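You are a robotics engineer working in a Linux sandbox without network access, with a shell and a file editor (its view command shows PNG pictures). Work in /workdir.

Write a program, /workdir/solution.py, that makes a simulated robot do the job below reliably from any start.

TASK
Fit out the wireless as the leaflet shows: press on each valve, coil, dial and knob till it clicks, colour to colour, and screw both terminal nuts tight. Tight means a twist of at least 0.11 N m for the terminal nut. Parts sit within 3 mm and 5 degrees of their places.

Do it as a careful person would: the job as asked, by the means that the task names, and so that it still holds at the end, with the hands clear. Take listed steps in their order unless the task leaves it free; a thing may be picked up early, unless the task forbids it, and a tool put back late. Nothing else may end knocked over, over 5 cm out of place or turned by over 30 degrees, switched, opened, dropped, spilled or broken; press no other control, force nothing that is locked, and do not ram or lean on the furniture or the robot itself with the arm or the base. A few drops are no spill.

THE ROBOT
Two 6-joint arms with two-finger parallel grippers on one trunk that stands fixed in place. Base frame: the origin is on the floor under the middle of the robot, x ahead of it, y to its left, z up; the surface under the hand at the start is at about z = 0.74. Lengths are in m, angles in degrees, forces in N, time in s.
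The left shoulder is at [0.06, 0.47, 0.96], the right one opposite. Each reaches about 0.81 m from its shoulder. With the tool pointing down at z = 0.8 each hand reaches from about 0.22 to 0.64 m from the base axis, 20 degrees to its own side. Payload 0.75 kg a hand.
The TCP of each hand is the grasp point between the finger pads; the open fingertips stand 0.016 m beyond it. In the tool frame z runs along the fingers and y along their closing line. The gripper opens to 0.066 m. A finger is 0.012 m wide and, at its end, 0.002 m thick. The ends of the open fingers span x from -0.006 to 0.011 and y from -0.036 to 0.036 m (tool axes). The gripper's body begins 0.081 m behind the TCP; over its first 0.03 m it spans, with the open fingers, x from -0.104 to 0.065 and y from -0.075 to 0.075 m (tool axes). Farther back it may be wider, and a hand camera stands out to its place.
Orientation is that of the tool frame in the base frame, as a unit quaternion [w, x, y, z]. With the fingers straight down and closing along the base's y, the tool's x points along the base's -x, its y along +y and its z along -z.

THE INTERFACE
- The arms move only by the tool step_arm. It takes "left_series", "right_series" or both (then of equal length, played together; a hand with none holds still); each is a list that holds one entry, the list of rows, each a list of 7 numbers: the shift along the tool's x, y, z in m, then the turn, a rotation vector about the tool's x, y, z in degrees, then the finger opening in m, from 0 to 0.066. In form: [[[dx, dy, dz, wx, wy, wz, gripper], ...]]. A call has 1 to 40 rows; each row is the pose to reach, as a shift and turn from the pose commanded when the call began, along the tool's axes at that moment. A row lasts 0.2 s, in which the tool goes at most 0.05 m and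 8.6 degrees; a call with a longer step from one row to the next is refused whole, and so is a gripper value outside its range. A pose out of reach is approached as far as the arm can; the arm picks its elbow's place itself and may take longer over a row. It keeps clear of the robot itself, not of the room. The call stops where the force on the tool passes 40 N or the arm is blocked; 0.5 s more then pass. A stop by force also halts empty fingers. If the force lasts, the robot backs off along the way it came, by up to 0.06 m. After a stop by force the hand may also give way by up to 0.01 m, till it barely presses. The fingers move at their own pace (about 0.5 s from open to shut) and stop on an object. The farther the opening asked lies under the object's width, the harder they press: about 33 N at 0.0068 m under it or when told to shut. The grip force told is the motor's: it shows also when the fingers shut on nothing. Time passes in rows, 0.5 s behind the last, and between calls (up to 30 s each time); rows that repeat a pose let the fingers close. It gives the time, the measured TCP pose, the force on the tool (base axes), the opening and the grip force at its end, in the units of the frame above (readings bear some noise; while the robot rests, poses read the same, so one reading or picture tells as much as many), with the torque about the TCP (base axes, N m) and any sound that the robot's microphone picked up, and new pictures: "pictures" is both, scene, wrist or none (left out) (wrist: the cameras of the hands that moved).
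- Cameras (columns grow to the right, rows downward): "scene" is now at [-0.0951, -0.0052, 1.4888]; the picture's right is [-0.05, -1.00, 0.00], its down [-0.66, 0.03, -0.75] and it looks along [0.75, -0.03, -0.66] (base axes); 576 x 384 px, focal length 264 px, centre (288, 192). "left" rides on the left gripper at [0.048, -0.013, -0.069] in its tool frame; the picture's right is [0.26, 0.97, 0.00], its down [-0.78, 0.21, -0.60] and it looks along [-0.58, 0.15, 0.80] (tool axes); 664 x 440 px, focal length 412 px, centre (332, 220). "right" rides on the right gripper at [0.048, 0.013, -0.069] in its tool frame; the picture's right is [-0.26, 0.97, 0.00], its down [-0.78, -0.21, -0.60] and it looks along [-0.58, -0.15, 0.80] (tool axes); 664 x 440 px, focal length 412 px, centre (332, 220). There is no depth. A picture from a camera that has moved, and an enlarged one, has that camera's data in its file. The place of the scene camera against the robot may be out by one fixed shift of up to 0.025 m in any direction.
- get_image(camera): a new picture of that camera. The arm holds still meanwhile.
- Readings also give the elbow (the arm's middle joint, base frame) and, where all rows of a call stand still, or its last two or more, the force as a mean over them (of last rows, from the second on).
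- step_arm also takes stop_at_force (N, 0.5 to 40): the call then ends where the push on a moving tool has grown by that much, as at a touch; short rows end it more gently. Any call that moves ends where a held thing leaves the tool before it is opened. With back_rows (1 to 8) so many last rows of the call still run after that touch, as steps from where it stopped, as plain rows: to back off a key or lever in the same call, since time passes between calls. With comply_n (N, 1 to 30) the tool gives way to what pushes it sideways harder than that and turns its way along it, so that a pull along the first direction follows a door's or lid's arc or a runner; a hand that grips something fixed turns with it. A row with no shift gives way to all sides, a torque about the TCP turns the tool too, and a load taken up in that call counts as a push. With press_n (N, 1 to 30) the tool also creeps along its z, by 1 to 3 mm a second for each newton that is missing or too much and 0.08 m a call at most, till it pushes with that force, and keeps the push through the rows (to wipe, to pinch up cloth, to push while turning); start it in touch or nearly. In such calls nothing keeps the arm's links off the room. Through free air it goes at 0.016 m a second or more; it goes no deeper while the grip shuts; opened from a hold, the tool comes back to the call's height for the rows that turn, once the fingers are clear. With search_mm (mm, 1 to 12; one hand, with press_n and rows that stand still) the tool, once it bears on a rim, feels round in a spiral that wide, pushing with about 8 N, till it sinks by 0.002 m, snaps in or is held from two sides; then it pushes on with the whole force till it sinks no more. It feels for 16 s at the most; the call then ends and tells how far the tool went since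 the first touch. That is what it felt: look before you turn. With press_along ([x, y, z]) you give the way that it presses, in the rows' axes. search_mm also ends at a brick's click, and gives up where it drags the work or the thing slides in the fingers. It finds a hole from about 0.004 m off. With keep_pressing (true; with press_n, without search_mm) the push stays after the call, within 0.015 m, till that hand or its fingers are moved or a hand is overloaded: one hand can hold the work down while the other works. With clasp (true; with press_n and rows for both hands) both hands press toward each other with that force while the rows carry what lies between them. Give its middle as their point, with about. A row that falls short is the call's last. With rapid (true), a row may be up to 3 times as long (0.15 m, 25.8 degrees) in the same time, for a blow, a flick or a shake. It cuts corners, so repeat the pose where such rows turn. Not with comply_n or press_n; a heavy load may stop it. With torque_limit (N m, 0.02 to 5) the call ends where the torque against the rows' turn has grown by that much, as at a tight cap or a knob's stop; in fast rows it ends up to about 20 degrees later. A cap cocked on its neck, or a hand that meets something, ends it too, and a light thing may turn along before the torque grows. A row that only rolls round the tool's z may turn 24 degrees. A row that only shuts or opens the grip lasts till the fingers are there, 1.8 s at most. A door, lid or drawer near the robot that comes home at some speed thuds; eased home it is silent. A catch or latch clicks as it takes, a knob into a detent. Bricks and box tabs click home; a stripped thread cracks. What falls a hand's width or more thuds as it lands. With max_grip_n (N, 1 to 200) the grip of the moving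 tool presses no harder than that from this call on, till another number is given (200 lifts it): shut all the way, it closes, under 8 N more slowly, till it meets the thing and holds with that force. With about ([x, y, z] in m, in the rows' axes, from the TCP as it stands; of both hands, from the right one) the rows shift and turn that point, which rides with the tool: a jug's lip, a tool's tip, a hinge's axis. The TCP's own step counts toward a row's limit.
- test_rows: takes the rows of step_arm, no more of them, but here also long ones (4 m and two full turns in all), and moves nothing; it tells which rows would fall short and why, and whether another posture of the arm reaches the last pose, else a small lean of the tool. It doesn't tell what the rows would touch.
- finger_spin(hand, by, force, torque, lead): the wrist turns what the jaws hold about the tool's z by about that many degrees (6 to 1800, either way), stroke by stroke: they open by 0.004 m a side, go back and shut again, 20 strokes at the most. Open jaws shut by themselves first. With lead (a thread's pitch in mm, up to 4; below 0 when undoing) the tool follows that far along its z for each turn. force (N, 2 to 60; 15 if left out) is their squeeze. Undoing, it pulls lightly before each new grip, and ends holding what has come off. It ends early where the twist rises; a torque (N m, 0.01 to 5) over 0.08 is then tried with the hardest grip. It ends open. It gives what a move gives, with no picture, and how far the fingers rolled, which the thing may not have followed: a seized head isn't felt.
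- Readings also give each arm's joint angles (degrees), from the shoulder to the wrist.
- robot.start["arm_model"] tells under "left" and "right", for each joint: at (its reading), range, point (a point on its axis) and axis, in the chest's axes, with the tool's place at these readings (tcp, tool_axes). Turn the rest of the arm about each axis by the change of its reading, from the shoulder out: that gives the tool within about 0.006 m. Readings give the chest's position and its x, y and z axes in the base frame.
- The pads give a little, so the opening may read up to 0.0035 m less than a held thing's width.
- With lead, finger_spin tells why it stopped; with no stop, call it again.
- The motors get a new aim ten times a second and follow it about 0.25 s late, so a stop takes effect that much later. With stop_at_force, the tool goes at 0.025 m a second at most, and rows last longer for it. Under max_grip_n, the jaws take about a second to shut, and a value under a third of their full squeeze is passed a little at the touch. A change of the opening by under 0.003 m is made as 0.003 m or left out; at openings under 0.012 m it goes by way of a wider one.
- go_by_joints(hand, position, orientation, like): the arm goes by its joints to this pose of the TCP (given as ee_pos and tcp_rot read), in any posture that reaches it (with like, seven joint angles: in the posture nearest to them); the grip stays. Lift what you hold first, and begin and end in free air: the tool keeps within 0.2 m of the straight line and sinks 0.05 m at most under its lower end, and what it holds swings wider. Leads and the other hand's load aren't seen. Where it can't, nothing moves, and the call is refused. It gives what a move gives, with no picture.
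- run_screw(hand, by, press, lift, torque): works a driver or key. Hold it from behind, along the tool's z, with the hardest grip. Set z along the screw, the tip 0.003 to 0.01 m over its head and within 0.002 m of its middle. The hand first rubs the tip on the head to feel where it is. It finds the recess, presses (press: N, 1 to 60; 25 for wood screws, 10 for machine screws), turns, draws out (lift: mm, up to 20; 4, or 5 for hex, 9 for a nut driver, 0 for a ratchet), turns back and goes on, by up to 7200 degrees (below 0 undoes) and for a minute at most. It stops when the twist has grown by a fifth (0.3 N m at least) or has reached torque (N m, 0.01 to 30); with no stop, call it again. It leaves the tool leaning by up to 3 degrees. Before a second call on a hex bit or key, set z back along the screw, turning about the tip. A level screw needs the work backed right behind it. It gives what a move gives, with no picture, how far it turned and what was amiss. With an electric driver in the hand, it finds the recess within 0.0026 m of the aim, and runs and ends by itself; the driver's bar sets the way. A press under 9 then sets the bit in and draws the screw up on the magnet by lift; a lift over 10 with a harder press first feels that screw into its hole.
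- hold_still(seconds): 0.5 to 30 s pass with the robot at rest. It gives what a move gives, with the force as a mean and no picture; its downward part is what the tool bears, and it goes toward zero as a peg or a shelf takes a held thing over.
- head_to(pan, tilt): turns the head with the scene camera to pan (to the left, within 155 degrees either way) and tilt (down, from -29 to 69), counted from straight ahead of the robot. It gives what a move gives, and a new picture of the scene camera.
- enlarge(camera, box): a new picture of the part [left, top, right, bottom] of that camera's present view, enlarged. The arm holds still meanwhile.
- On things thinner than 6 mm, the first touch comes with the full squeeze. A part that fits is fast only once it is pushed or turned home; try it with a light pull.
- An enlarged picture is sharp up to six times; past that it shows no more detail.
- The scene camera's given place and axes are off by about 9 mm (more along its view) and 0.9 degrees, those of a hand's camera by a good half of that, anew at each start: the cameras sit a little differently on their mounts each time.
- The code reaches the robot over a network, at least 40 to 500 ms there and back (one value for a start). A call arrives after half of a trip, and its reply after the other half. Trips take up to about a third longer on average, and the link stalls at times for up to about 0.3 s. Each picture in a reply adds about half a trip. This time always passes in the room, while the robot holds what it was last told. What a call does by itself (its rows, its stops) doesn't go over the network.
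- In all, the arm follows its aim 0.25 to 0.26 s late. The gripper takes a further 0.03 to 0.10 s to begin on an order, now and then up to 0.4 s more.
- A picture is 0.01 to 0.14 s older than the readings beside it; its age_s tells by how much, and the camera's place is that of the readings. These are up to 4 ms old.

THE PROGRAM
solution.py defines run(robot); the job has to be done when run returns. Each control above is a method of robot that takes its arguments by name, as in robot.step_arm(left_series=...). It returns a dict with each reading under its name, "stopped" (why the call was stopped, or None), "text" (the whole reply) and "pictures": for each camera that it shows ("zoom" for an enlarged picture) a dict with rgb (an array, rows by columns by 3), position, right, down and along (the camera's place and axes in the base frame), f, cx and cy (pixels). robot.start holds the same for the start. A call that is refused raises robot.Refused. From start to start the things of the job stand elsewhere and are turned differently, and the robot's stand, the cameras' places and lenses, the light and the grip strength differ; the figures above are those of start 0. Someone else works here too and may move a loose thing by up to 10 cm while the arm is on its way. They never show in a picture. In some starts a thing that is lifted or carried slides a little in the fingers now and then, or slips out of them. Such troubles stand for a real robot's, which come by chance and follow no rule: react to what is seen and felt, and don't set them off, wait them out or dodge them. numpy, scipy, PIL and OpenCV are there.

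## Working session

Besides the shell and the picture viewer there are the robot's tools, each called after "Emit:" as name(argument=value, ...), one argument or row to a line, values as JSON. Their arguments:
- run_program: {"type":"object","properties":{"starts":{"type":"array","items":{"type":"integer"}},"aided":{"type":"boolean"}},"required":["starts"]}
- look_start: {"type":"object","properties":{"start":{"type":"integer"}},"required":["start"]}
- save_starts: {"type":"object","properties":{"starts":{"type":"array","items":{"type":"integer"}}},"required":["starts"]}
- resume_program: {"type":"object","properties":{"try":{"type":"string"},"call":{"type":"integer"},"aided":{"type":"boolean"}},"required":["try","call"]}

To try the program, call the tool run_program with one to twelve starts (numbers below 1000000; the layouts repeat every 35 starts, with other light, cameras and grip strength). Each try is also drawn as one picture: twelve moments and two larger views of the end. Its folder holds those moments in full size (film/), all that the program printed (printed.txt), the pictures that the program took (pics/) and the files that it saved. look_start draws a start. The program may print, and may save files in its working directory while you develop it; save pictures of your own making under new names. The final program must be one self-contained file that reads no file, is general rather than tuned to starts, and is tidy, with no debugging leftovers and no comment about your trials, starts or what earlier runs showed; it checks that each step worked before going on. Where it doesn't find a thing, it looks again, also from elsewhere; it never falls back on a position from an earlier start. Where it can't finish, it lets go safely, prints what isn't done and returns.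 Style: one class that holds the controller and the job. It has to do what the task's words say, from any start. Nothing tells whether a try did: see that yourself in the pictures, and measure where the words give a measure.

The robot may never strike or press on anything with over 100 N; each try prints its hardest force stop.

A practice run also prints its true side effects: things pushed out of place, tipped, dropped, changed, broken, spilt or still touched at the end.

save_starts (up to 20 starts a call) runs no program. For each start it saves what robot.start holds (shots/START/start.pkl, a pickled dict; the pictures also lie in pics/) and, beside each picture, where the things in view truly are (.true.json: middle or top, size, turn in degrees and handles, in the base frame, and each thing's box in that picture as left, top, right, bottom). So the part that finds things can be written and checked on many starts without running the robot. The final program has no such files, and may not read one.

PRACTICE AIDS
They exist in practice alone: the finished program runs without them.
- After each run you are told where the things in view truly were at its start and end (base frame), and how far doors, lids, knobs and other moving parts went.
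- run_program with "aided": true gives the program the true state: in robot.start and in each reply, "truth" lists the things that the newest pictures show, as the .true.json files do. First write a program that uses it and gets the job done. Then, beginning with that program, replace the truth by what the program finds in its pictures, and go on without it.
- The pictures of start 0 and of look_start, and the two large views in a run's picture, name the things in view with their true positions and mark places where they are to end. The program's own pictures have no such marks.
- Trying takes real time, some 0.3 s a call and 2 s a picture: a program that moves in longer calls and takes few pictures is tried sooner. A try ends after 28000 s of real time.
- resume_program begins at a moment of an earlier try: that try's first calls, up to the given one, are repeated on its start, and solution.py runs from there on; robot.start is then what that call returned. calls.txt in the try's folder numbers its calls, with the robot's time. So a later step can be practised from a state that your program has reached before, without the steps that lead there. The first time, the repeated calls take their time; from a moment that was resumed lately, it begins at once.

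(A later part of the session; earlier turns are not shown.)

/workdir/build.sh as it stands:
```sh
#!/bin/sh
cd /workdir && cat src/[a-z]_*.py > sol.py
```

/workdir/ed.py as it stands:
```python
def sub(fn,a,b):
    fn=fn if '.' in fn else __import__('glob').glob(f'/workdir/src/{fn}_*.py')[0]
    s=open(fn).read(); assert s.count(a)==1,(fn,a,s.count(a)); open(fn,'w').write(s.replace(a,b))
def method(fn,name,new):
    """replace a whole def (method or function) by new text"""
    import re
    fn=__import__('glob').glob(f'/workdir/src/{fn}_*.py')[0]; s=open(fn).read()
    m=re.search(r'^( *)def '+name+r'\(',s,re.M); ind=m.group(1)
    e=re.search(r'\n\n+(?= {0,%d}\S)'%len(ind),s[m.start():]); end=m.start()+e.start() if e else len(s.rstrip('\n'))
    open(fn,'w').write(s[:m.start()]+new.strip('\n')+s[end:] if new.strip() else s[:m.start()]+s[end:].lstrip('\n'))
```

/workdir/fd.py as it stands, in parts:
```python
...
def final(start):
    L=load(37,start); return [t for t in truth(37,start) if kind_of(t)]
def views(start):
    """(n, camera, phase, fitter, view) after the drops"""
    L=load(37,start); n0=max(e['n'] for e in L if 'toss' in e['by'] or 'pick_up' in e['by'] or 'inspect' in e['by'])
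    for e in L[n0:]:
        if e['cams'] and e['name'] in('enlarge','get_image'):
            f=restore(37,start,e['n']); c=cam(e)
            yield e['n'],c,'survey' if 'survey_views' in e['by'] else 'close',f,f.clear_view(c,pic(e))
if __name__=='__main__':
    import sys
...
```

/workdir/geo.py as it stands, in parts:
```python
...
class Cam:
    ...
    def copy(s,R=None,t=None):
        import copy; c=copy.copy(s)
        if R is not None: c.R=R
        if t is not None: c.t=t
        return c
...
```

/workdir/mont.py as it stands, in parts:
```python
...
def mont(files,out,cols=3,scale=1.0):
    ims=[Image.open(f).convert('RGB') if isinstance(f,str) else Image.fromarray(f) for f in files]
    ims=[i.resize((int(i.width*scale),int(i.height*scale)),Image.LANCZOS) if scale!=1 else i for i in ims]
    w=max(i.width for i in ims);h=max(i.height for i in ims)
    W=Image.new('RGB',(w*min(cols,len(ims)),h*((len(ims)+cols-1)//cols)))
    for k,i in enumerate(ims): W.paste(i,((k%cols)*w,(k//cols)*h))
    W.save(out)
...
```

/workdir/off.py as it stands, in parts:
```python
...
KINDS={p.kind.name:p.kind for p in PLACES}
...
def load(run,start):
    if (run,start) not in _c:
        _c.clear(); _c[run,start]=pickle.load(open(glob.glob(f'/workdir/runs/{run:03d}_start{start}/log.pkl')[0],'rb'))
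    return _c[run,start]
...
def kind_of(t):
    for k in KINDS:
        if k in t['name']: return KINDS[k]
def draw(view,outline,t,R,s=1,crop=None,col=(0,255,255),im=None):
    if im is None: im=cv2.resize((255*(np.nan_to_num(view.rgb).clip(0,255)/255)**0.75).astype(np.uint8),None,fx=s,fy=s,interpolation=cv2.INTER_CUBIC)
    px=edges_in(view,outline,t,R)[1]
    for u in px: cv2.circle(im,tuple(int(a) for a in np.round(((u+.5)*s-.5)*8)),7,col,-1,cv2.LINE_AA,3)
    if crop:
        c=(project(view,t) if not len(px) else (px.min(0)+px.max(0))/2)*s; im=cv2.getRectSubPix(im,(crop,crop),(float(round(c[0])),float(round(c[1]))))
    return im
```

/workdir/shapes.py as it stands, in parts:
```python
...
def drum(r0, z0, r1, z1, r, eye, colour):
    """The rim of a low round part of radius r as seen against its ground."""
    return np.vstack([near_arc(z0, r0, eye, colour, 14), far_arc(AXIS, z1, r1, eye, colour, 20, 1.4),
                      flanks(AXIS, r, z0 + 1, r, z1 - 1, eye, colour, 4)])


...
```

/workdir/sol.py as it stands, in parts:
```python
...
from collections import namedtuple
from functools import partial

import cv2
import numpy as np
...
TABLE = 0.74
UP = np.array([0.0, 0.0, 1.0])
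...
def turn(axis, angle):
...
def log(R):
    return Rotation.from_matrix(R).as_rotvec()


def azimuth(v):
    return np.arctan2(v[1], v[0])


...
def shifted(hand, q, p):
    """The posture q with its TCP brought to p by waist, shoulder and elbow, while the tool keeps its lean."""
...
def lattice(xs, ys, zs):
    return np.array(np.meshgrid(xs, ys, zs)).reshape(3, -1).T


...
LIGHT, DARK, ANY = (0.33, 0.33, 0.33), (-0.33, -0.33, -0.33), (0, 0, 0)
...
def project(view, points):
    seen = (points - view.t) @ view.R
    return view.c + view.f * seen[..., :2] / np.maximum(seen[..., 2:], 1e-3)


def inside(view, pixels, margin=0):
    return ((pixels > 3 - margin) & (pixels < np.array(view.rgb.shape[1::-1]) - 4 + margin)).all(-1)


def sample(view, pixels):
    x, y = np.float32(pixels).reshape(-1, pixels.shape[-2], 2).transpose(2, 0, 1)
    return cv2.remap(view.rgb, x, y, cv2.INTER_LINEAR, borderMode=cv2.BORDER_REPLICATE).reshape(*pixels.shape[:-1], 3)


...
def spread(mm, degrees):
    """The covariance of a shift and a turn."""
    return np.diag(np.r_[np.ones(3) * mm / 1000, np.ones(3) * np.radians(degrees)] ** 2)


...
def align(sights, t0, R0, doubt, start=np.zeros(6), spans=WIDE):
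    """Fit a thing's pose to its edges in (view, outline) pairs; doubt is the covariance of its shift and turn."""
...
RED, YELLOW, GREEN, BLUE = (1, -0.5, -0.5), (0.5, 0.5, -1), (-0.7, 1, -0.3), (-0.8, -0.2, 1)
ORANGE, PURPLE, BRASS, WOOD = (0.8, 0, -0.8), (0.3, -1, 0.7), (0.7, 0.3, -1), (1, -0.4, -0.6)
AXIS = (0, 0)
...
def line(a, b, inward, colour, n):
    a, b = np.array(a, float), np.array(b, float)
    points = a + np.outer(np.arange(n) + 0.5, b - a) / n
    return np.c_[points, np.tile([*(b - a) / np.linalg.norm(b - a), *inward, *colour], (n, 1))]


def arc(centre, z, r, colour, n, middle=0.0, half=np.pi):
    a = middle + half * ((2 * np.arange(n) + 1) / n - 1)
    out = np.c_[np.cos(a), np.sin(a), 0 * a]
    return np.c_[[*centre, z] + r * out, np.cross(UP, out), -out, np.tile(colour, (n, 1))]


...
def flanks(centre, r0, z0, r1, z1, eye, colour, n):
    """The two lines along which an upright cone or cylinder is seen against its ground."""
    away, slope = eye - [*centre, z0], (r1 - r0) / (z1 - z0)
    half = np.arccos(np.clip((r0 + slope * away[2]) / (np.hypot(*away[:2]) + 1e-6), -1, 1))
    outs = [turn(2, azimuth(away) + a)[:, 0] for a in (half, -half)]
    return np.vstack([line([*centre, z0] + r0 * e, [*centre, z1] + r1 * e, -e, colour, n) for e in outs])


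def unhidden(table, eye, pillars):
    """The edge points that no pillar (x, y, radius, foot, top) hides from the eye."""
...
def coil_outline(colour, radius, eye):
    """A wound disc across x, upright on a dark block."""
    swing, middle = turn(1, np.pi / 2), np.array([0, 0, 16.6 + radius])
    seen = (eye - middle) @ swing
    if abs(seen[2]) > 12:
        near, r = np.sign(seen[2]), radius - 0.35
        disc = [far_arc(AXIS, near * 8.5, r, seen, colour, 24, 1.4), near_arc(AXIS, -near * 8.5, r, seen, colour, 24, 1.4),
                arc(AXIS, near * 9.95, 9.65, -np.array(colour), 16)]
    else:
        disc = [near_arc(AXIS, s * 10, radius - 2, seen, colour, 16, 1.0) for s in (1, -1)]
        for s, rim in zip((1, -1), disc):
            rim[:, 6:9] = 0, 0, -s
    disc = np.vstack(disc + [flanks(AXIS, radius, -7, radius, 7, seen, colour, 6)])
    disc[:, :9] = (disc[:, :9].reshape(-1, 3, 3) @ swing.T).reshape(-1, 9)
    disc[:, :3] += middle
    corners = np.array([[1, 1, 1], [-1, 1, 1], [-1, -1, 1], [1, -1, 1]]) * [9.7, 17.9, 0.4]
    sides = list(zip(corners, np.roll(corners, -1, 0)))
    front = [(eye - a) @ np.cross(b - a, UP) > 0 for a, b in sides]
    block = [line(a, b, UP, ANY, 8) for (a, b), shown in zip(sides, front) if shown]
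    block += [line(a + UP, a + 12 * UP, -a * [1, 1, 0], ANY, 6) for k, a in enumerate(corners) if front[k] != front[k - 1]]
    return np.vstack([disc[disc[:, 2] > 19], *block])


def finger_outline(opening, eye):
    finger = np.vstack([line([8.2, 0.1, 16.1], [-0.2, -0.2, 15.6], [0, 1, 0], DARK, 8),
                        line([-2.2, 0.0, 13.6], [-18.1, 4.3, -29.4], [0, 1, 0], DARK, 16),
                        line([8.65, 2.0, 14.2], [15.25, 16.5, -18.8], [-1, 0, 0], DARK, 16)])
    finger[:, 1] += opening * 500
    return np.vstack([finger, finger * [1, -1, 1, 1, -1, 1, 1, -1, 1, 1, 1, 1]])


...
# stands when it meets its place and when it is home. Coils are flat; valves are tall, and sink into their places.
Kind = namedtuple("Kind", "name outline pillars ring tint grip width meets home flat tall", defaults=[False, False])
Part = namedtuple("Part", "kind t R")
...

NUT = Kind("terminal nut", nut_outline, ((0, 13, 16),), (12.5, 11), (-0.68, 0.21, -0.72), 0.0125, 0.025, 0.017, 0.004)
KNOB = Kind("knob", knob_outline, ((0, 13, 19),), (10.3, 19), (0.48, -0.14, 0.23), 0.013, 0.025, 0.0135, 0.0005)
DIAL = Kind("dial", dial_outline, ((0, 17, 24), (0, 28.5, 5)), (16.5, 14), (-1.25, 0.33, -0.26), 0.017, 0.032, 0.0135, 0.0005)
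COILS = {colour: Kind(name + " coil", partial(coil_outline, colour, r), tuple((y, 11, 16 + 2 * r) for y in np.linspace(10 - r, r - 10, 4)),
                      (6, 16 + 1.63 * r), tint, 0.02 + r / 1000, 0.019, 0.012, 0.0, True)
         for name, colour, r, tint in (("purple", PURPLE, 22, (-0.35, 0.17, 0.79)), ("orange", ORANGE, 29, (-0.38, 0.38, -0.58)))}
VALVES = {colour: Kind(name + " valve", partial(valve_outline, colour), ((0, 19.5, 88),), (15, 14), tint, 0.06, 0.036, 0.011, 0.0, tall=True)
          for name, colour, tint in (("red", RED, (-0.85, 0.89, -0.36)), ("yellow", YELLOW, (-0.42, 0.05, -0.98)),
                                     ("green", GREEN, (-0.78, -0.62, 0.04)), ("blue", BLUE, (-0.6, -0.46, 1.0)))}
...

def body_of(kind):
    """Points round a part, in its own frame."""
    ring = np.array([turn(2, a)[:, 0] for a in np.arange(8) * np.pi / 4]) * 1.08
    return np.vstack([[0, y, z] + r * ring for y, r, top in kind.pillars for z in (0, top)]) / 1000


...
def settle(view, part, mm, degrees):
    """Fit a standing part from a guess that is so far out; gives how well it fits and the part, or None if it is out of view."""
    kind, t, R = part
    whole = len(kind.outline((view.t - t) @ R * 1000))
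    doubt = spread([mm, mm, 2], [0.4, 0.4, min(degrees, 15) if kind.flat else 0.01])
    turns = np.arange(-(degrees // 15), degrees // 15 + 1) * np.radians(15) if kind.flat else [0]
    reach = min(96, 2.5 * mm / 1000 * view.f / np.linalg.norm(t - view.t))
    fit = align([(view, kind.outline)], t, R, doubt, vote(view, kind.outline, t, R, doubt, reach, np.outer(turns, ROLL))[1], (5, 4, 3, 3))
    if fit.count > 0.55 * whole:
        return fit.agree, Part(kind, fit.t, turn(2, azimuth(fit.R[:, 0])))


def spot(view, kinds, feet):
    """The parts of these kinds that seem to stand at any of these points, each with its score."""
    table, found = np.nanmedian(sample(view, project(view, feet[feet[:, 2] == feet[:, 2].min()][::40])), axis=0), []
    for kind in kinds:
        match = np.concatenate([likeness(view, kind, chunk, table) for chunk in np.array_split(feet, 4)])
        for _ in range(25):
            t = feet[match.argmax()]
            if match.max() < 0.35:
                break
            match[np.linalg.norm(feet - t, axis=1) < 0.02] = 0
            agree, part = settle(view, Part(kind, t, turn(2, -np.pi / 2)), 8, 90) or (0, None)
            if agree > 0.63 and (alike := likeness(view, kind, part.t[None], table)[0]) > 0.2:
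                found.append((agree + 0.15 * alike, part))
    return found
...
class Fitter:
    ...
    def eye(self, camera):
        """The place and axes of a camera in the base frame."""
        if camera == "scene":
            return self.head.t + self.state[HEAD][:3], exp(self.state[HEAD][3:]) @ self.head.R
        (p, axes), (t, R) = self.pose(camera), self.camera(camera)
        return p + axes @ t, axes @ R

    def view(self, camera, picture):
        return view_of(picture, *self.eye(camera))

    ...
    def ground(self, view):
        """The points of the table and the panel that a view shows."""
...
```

View /workdir/v/a.png

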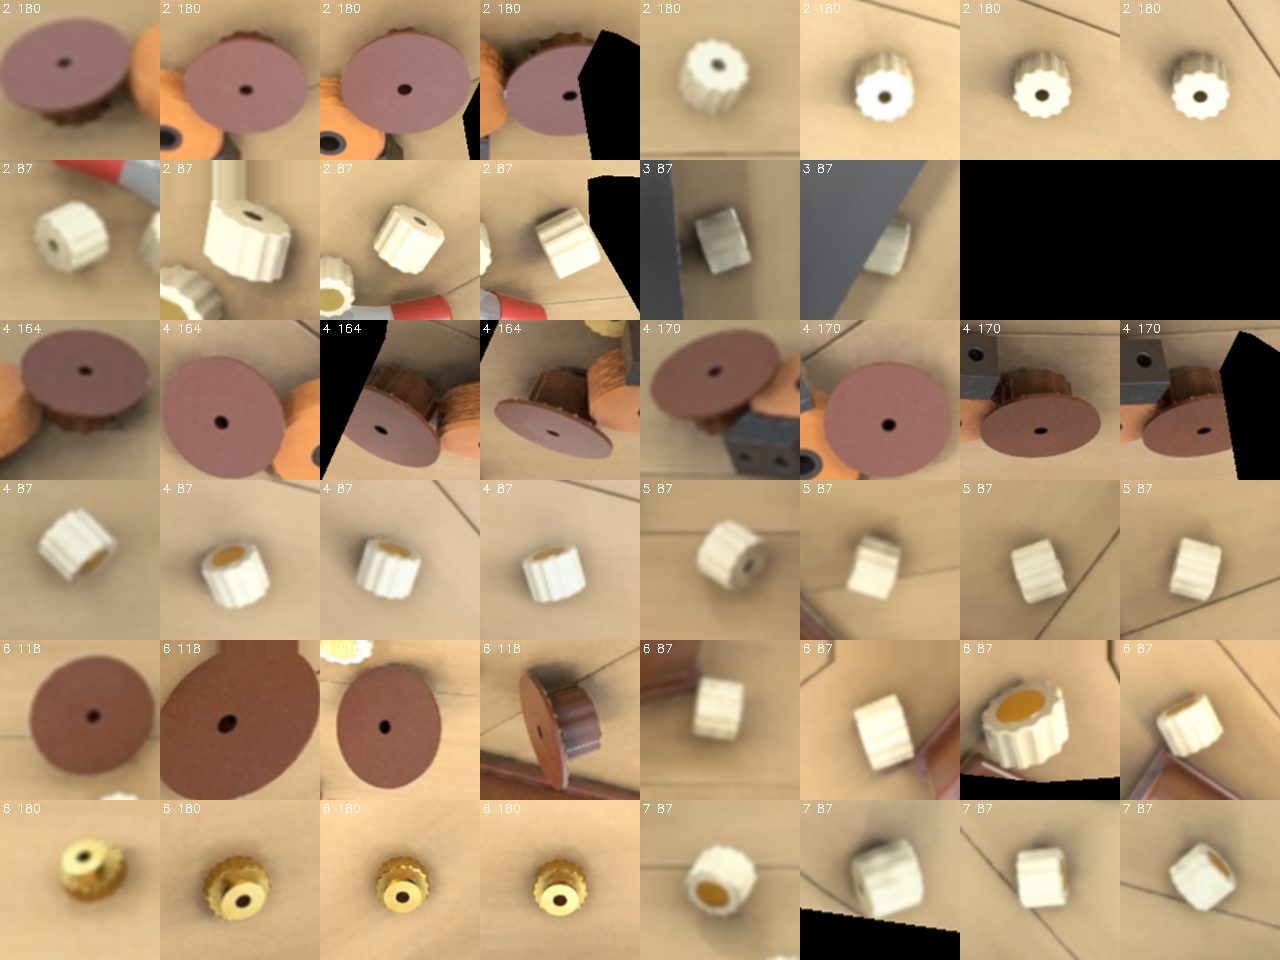

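```bash
cd /workdir; python fd.py valve 0.12; cp v/a.png v/b.png; python fd.py coil 0.11
```

```text
(no output)
```

View /workdir/v/b.png

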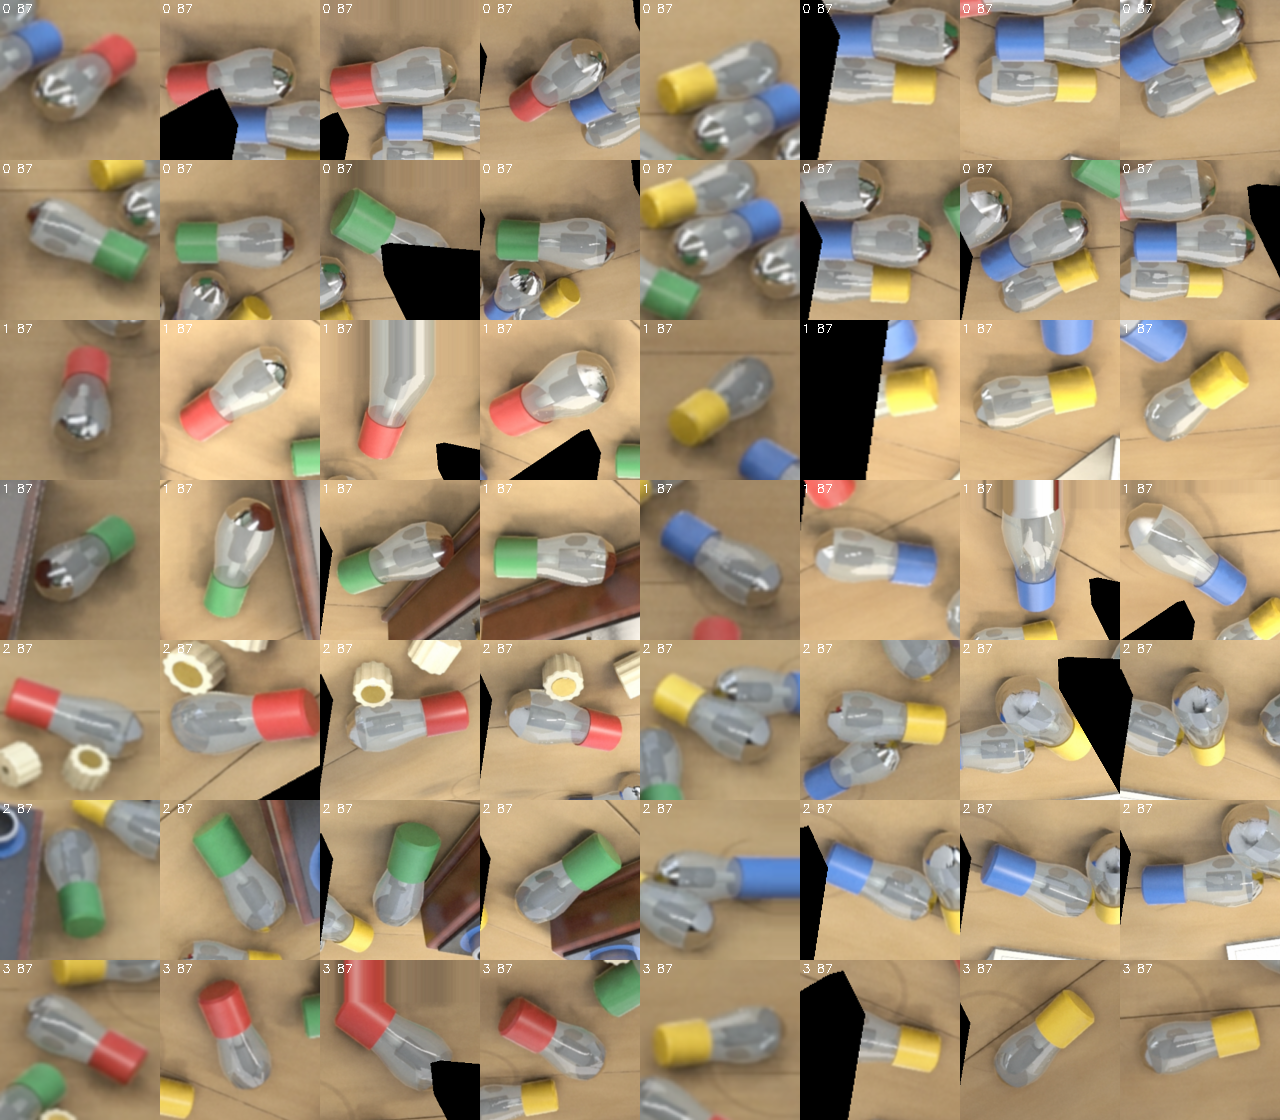

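View /workdir/v/a.png

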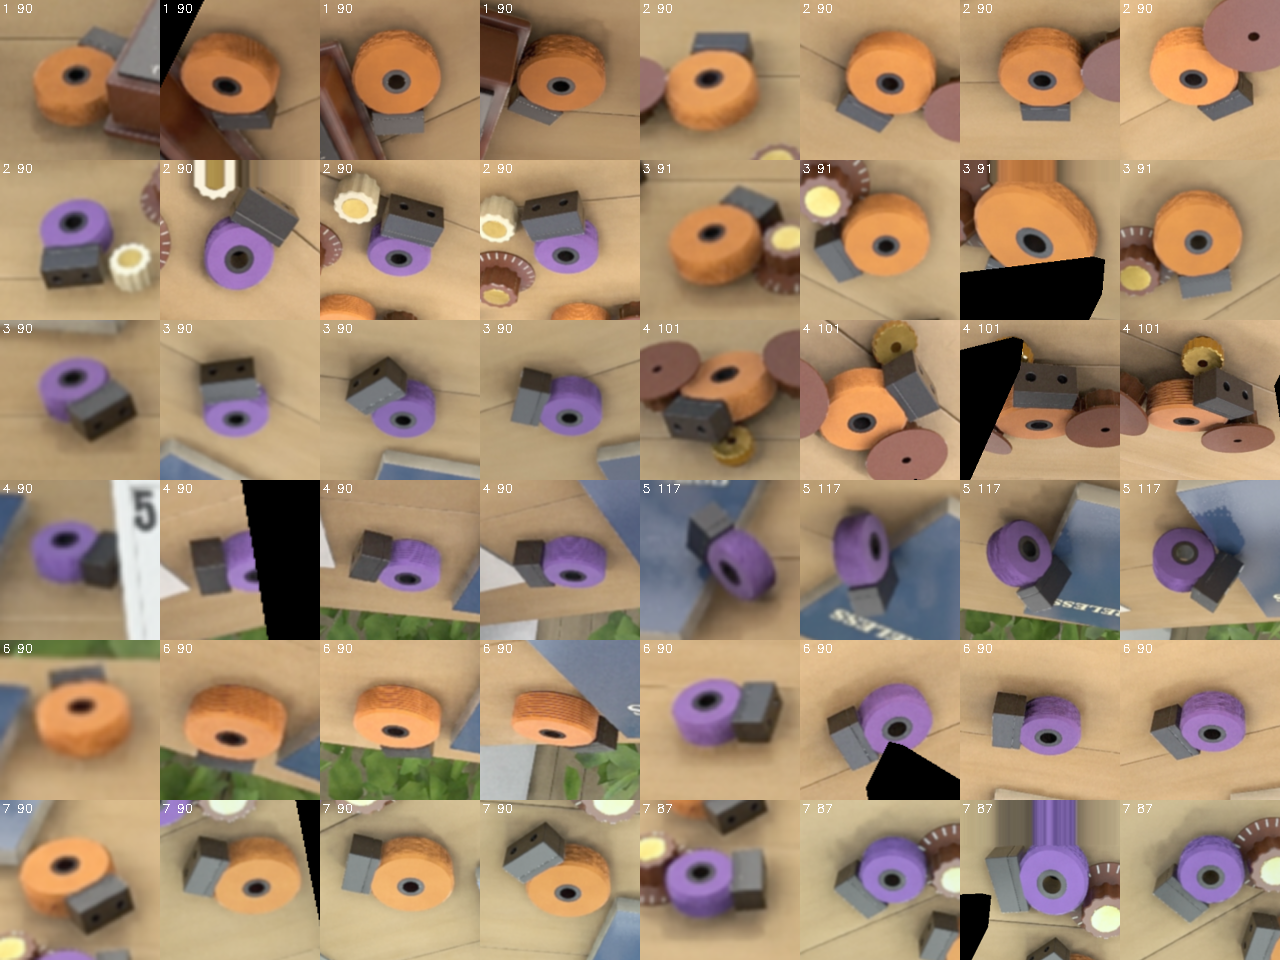

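```bash
cd /workdir
python - <<'E'
from ed import *
sub('c','''def finger_outline(opening, eye):''','''def drum(r, foot, top, eye, colour, n):
    """The bounds of an upright cylinder, seen from any side."""
    ends = [(far_arc if faces else near_arc)(AXIS, z, r, eye, colour, n, 1.4) for z, faces in ((foot, eye[2] < foot), (top, eye[2] > top))]
    table = np.vstack(ends + [flanks(AXIS, r, foot, r, top, eye, colour, int((top - foot) / 3))])
    table[:, 6:9] = ([0, 0, (foot + top) / 2] - table[:, :3]) / r
    return table


def turned_outline(drums, cap, eye):
    """A part of drums (radius, foot, top) with a hole below and a cap (radius, colour) on top, seen from any side."""
    top = drums[-1][2]
    edges = [drum(*sizes, eye, ANY, int(10 + sizes[0] / 2)) for sizes in drums]
    if eye[2] < -0.2 * np.linalg.norm(eye):
        edges.append(arc(AXIS, 0, 3.1, DARK, 14))
    if eye[2] > 0.2 * np.linalg.norm(eye):
        edges.append(arc(AXIS, top, *cap, 14))
    return unhidden(np.vstack(edges), eye, [(0, 0, r - 0.8, foot + 0.4, top - 0.4) for r, foot, top in drums])


def lying_valve_outline(colour, eye):
    glass = [flanks(AXIS, 14.45, 38, 19.05, 56, eye, GLASS, 9), flanks(AXIS, 19.1, 60, 17.3, 72, eye, GLASS, 5)]
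    return np.vstack([drum(14.85, 0.3, 30, eye, colour, 16), *glass])


def lying_coil_outline(colour, radius, eye):
    """A wound disc across y, beside a dark block."""
    middle, swing = np.array([0, 0, 16.6 + radius]), turn(0, np.pi / 2)
    disc = np.vstack([drum(radius - 0.2, -9, 9, (eye - middle) @ swing, colour, 22), arc(AXIS, 10, 9.65, -np.array(colour), 16)])
    corners = lattice([-17.9, 17.9], [-9.7, 9.7], [0.3, 16.6])
    block = []
    for a, b in combinations(corners, 2):
        faces = [(eye - a)[k] * (a - corners.mean(0))[k] > 0 for k in range(3) if a[k] == b[k]]
        if len(faces) == 2 and faces[0] != faces[1] and a[2] + b[2] < 30:
            block.append(line(a, b, (corners.mean(0) - a) / 10, ANY, 10))
    return np.vstack([moved(disc, middle, swing), *block])


def moved(table, t, R):
    """An outline that is turned and shifted."""
    return np.c_[t + table[:, :3] @ R.T, table[:, 3:6] @ R.T, table[:, 6:9] @ R.T, table[:, 9:]]


def finger_outline(opening, eye):''')
sub('c','''    disc = np.vstack(disc + [flanks(AXIS, radius, -7, radius, 7, seen, colour, 6)])
    disc[:, :9] = (disc[:, :9].reshape(-1, 3, 3) @ swing.T).reshape(-1, 9)
    disc[:, :3] += middle
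''','''    disc = moved(np.vstack(disc + [flanks(AXIS, radius, -7, radius, 7, seen, colour, 6)]), middle, swing)
''')
sub('c','''ORANGE, PURPLE, BRASS, WOOD = (0.8, 0, -0.8), (0.3, -1, 0.7), (0.7, 0.3, -1), (1, -0.4, -0.6)''','''ORANGE, PURPLE, BRASS, WOOD, GLASS = (0.8, 0, -0.8), (0.3, -1, 0.7), (0.7, 0.3, -1), (1, -0.4, -0.6), (-1, 0, 1)''')
sub('a','from functools import partial\n','from functools import partial\nfrom itertools import combinations\n')
sub('c','''meets home flat tall", defaults=[False, False])''','''meets home flat tall fall", defaults=[False, False, None])
Fall = namedtuple("Fall", "pinch axis swings tip rise")''')
sub('c','''def body_of(kind):''','''def fallen(kind, outline, drums, tilt, after, middle, grip, width, swing):
    """The kind that a part becomes as it rests on its drums at a tilt, from which it is to be turned to the tilt after.

    Its frame is on the ground under the height middle of its axis, with y towards its top. It is gripped at the height grip,
    and the hand may swing round it by so many degrees.
    """
    def level(z, tilt):
        return max((z - end) * np.cos(tilt) + r * np.sin(tilt) for r, *ends in drums for end in ends)

    tilt, after = np.radians([tilt, after])
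    R = turn(0, -tilt)
    t = level(middle, tilt) * UP - middle * R[:, 2]
    ends = [(t + z * R[:, 2], r) for r, *ends in drums for z in ends]
    top = max(centre[2] + r * np.sin(tilt) for centre, r in ends)
    pillars = tuple((centre[1], max(r, width / 2 * kind.flat), top) for centre, r in ends)
    pinch = (t + grip * R[:, 2]) / 1000
    swings = tuple(np.radians(np.arange(-swing, swing + 1, 12)))
    fall = Fall(tuple(pinch), tuple(UP if kind.flat else R[:, 2]), swings, tilt - after, level(grip, after) / 1000)
    return kind._replace(outline=lambda eye: moved(outline((eye - t) @ R), t, R), pillars=pillars, ring=(width / 4, level(middle, tilt) + 3),
                         grip=pinch[2], width=width / 1000, flat=tilt < 3, tall=False, fall=fall)


def turned_falls(kind, drums, cap, width, *rests):
    """The fallen kinds of a turned part, for rests of tilt, tilt after, grip height and swing."""
    outline, middle = partial(turned_outline, drums, cap), np.mean(drums[-1][1:])
    return [fallen(kind, outline, drums, tilt, after, middle, grip, width, swing) for tilt, after, grip, swing in rests]


FALLS = {NUT: turned_falls(NUT, [(8.7, 0, 4.5), (12.7, 7, 16)], (3.1, DARK), 25, (180, 100, 9, 180), (90, 18, 11.5, 12), (59, 10, 11.5, 12)),
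         KNOB: turned_falls(KNOB, [(12.5, 0, 19)], (7.9, BRASS), 25, (180, 100, 7, 180), (87, 15, 9.5, 12)),
         DIAL: turned_falls(DIAL, [(28.2, 0, 2), (16.4, 4, 24)], (10.4, BRASS), 56, (180, 122, 1, 180), (118, 35, 1, 12))}
FALLS |= {COILS[colour]: [fallen(COILS[colour], partial(lying_coil_outline, colour, r), [(10, 8, 16.6 + r)], 90, 0, 16.6 + r, 16.6 + r, 2 * r, 24)]
          for colour, r in ((PURPLE, 22), (ORANGE, 29))}
FALLS |= {kind: [fallen(kind, partial(lying_valve_outline, colour), [(14.85, 0, 30), (18.3, 58, 70)], 87, 0, 15, 60, 36, 24)]
          for colour, kind in VALVES.items()}


def body_of(kind):''')
sub('c','''    doubt = spread([mm, mm, 2], [0.4, 0.4, min(degrees, 15) if kind.flat else 0.01])''','''    doubt = spread([mm, mm, 2], [0.4, 0.4, min(degrees, 15) if kind.flat else 0.01])''')
sub('c','''turn(2, -np.pi / 2)), 8, 90)''','''turn(2, -np.pi / 2)), 8, 180 if kind.fall else 90)''')
E
./build.sh
cat > fe.py <<'E'
"""fit the true fallen parts in all views; print agree, tint"""
from fd import *
import sys
def fk(t):
    k=kind_of(t); 
    tl={'terminal nut':[180,90,59],'knob':[180,87],'dial':[180,118]}.get(k.name,[90 if k.flat else 87])
    i=int(np.argmin([abs(a-t['tilt']) for a in tl])); return FALLS[k][i] if abs(tl[i]-t['tilt'])<2 else None
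def tint(view,kind,t,table):
    (r, z), towards = kind.ring, azimuth(view.t - t) + np.array([-0.9, -0.45, 0, 0.45, 0.9])
    ring = t + np.stack([r * np.cos(towards), r * np.sin(towards), z + 0 * towards], 1) / 1000
    return np.median(np.log((sample(view, project(view,ring)[None])[0] + 12) / (table + 12)) @ np.transpose([LIGHT, (1, -1, 0), (-0.5, -0.5, 1)]),0)
if __name__=='__main__':
  out={}; ims=[]; LAB={}
  for st in range(8):
    V=list(views(st)); tabs=[]
    for n,cm,ph,f,v in V:
        g=f.ground(v); g=g[g[:,2]==TABLE][::40]; tabs.append(np.nanmedian(sample(v,project(v,g)),axis=0) if len(g)>5 else None)
    for t in final(st):
        if t['tilt']<5 or t['centre'][2]>0.79: continue
        kind=fk(t)
        if kind is None: continue
        c=np.array(t['centre']); off={'valve':29,'purple':-8.5,'orange':-8.5,'dial':-2,'nut':-3.5}; off=next((o for k,o in off.items() if k in kind.name),0)/1000*kind.flat
        vs=[(x,tab) for x,tab in zip(V,tabs) if inside(x[4],project(x[4],c),-25) and np.isfinite(sample(x[4],project(x[4],c[None]))).all() and tab is not None]
        if not vs: continue
        best=[]
        for h in np.radians(np.arange(0,360,15)) if kind.flat else [0]:
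            R=turn(2,h); p=Part(kind,np.r_[c[:2],TABLE]-off*R[:,1],R)
            fs=[align([(x[4],kind.outline)],p.t,p.R,spread([3,3,1],[.4,.4,6 if kind.flat else .01]),spans=(8,5,4,3)) for x,_ in vs[:8]]
            best.append((np.mean([a.agree for a in fs]),h,p))
        _,h,p=max(best,key=lambda b:b[0]); res=[(settle(x[4],p,4,5),x,tab) for x,tab in vs]; res=[r for r in res if r[0]]
        if not res: continue
        LAB.setdefault(st,[]).append((kind.name,FALLS[kind_of(t)].index(kind),np.median([r[0][1].t for r in res],0),h+np.median([azimuth(p.R.T@r[0][1].R[:,0]) for r in res])))
        key=kind.name+str(t['tilt'])
        for (a,q),x,tab in res: out.setdefault(key,[]).append((a,x[1]=='scene',*(tint(x[4],kind,q.t,tab)),*(p.R.T@(q.t-p.t))*1000))
        (a,q),x,_=max(res,key=lambda r:r[1][4].f/np.linalg.norm(r[1][4].t-c)); v=x[4]; sc=v.f/np.linalg.norm(v.t-c)
        im=draw(v,kind.outline,q.t,q.R,s=160/(sc*(0.11 if 'valve' in key or 'coil' in key or 'dial' in key else 0.05)),crop=160); cv2.putText(im,'%d %.2f'%(st,a),(2,12),0,0.4,(255,255,255)); ims.append(im)
  np.set_printoptions(precision=2)
  for k,a in sorted(out.items()):
    a=np.array(a); print(k,len(a),'agree',np.percentile(a[:,0],[10,50,90]),'tint',np.nanmedian(a[:,2:5],0),np.nanstd(a[:,2:5],0),'was',kind_of({'name':k}).tint,'off',np.median(a[:,5:],0))
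  mont(ims[:56],'v/a.png',8); pickle.dump(LAB,open('LAB.pkl','wb'))
E
time python fe.py
```

```text
blue valve87 58 agree [0.44 0.65 0.75] tint [-0.26 -0.52  1.05] [0.16 0.13 0.22] was (-0.6, -0.46, 1.0) off [-0.83  1.84 -1.94]
dial118 6 agree [0.77 0.82 0.85] tint [-0.83  0.31 -0.08] [0.07 0.07 0.06] was (-1.25, 0.33, -0.26) off [ 4.68  3.11 -0.3 ]
dial180 11 agree [0.75 0.8  0.81] tint [-0.4   0.19  0.17] [0.38 0.06 0.19] was (-1.25, 0.33, -0.26) off [ 1.4   3.57 -3.19]
green valve87 59 agree [0.55 0.68 0.79] tint [-0.31 -0.69  0.24] [0.15 0.17 0.07] was (-0.78, -0.62, 0.04) off [-0.4   1.33 -1.9 ]
knob180 6 agree [0.71 0.75 0.81] tint [ 0.35 -0.18  0.32] [0.07 0.01 0.04] was (0.48, -0.14, 0.23) off [ 1.96  2.4  -0.92]
knob87 35 agree [0.69 0.79 0.84] tint [ 0.35 -0.16  0.23] [0.27 0.05 0.1 ] was (0.48, -0.14, 0.23) off [-2.11 -0.58 -0.36]
orange coil90 36 agree [0.56 0.73 0.81] tint [-0.12  0.28 -0.43] [0.13 0.11 0.19] was (-0.38, 0.38, -0.58) off [-1.29 -2.15 -2.54]
orange coil91 7 agree [0.73 0.78 0.8 ] tint [-0.14  0.31 -0.53] [0.04 0.01 0.07] was (-0.38, 0.38, -0.58) off [ 0.26 -4.98 -0.12]
purple coil90 21 agree [0.58 0.72 0.77] tint [-0.18  0.12  0.84] [0.18 0.07 0.1 ] was (-0.35, 0.17, 0.79) off [ 5.97  0.56 -1.62]
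red valve87 46 agree [0.42 0.65 0.78] tint [-0.33  0.73 -0.11] [0.19 0.31 0.18] was (-0.85, 0.89, -0.36) off [-1.72  0.87 -1.91]
terminal nut180 4 agree [0.7  0.7  0.74] tint [-0.75  0.17 -0.7 ] [0.06 0.02 0.08] was (-0.68, 0.21, -0.72) off [ 6.76 -1.08 -1.  ]
yellow valve87 84 agree [0.42 0.63 0.79] tint [-0.08 -0.   -0.6 ] [0.15 0.06 0.37] was (-0.42, 0.05, -0.98) off [-0.29  3.26 -1.87]
real	0m37.589s
user	0m37.433s
sys	0m0.349s
```

View /workdir/v/a.png

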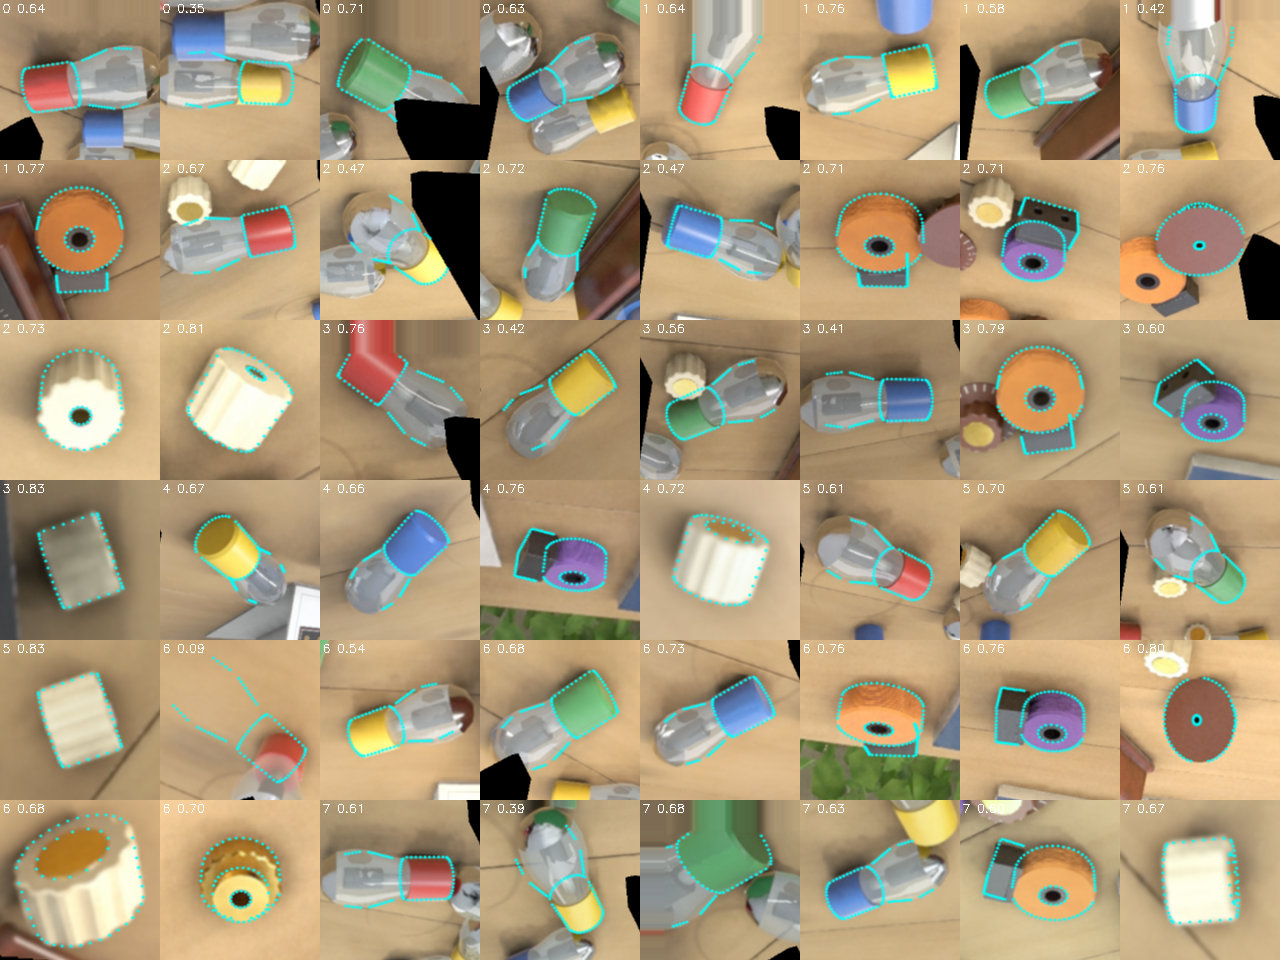

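```bash
cd /workdir; cat > fv.py <<'E'
from fd import *
import sys,os
LAB=pickle.load(open('LAB.pkl','rb'))
def samples(name):
    S=[]
    for st in LAB:
        V=list(views(st))
        for nm,i,t,h in LAB[st]:
            if name not in nm: continue
            for n,cm,ph,f,v in V:
                c=t+0.015*UP
                if inside(v,project(v,c),-45) and np.isfinite(sample(v,project(v,c[None]))).all():
                    u=project(v,c).astype(int); a,b=np.maximum(u-130,0)
                    S.append((st,cm,ph,nm,i,t,h,v._replace(rgb=v.rgb[b:b+260,a:a+260].copy(),c=v.c-[a,b],fields={})))
    return S
if __name__=='__main__':
    pickle.dump(samples(''),open('FS.pkl','wb'))
E
python fv.py; cat > fw.py <<'E'
from fd import *
S=[s for s in pickle.load(open('FS.pkl','rb')) if 'valve' in s[3]]
COL={k.name:c for c,k in VALVES.items()}
def make(p,gl):
    def out(colour,eye):
        glass=[flanks(AXIS,p[3],38,p[4],56,eye,gl,9),flanks(AXIS,p[5],60,p[6],72,eye,gl,5)]
        d=drum(p[0],p[1],p[2],eye,colour,16)
        return np.vstack([d,*glass])
    return {n:fallen(KINDS[n],partial(out,c),[(14.85,0,30),(18.3,58,70)],p[7],0,15,60,36,24) for n,c in COL.items()}
def score(p,gl,show=False):
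    K=make(p,gl); A=[];Z=[]
    for st,cm,ph,nm,i,t,h,v in S:
        f=align([(v,K[nm].outline)],t,turn(2,h),spread([4,4,2],[.4,.4,5]),spans=(8,5,4,3,3))
        if f.count>40: A.append(f.agree); Z.append(f.t[2]-TABLE)
    if show: print(np.round(np.percentile(A,[5,25,50,90]),2),np.round(np.mean(A),3),np.round(np.median(Z)*1000,1))
    return np.mean(A)
p=np.array([14.85,0.3,30,14.45,19.05,19.1,17.3,87])
for gl in (GLASS,ANY,(-1.5,0,1.5),(0,-1.5,1.5),(-1,-1,2)): print(gl); score(p,gl,True)
b=score(p,GLASS)
for it in range(2):
  for k,d in enumerate([.25,.6,.6,.5,.5,.5,.6,1]):
    for sg in (1,-1):
        while True:
            q=p.copy(); q[k]+=sg*d/(1+it); s=score(q,GLASS)
            if s<=b: break
            p,b=q,s
  print(np.round(p,2).tolist(),b)
score(p,GLASS,True)
E
time python fw.py
```

```text
(-1, 0, 1)
[0.5 0.6 0.7 0.8] 0.659 -2.9
(0, 0, 0)
[0.5 0.6 0.7 0.8] 0.678 -2.3
(-1.5, 0, 1.5)
[0.5 0.6 0.7 0.8] 0.67 -2.9
(0, -1.5, 1.5)
[0.5 0.6 0.7 0.8] 0.636 -2.9
(-1, -1, 2)
[0.5 0.6 0.7 0.8] 0.668 -2.8
[14.6, 0.3, 28.8, 13.45, 18.55, 19.1, 17.9, 87.0] 0.6850428406192011
[14.48, 0.3, 28.8, 13.7, 18.55, 19.1, 17.3, 87.0] 0.6871961727354963
[0.5 0.6 0.7 0.8] 0.687 -0.5
real	0m58.580s
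user	0m58.634s
sys	0m0.128s
```

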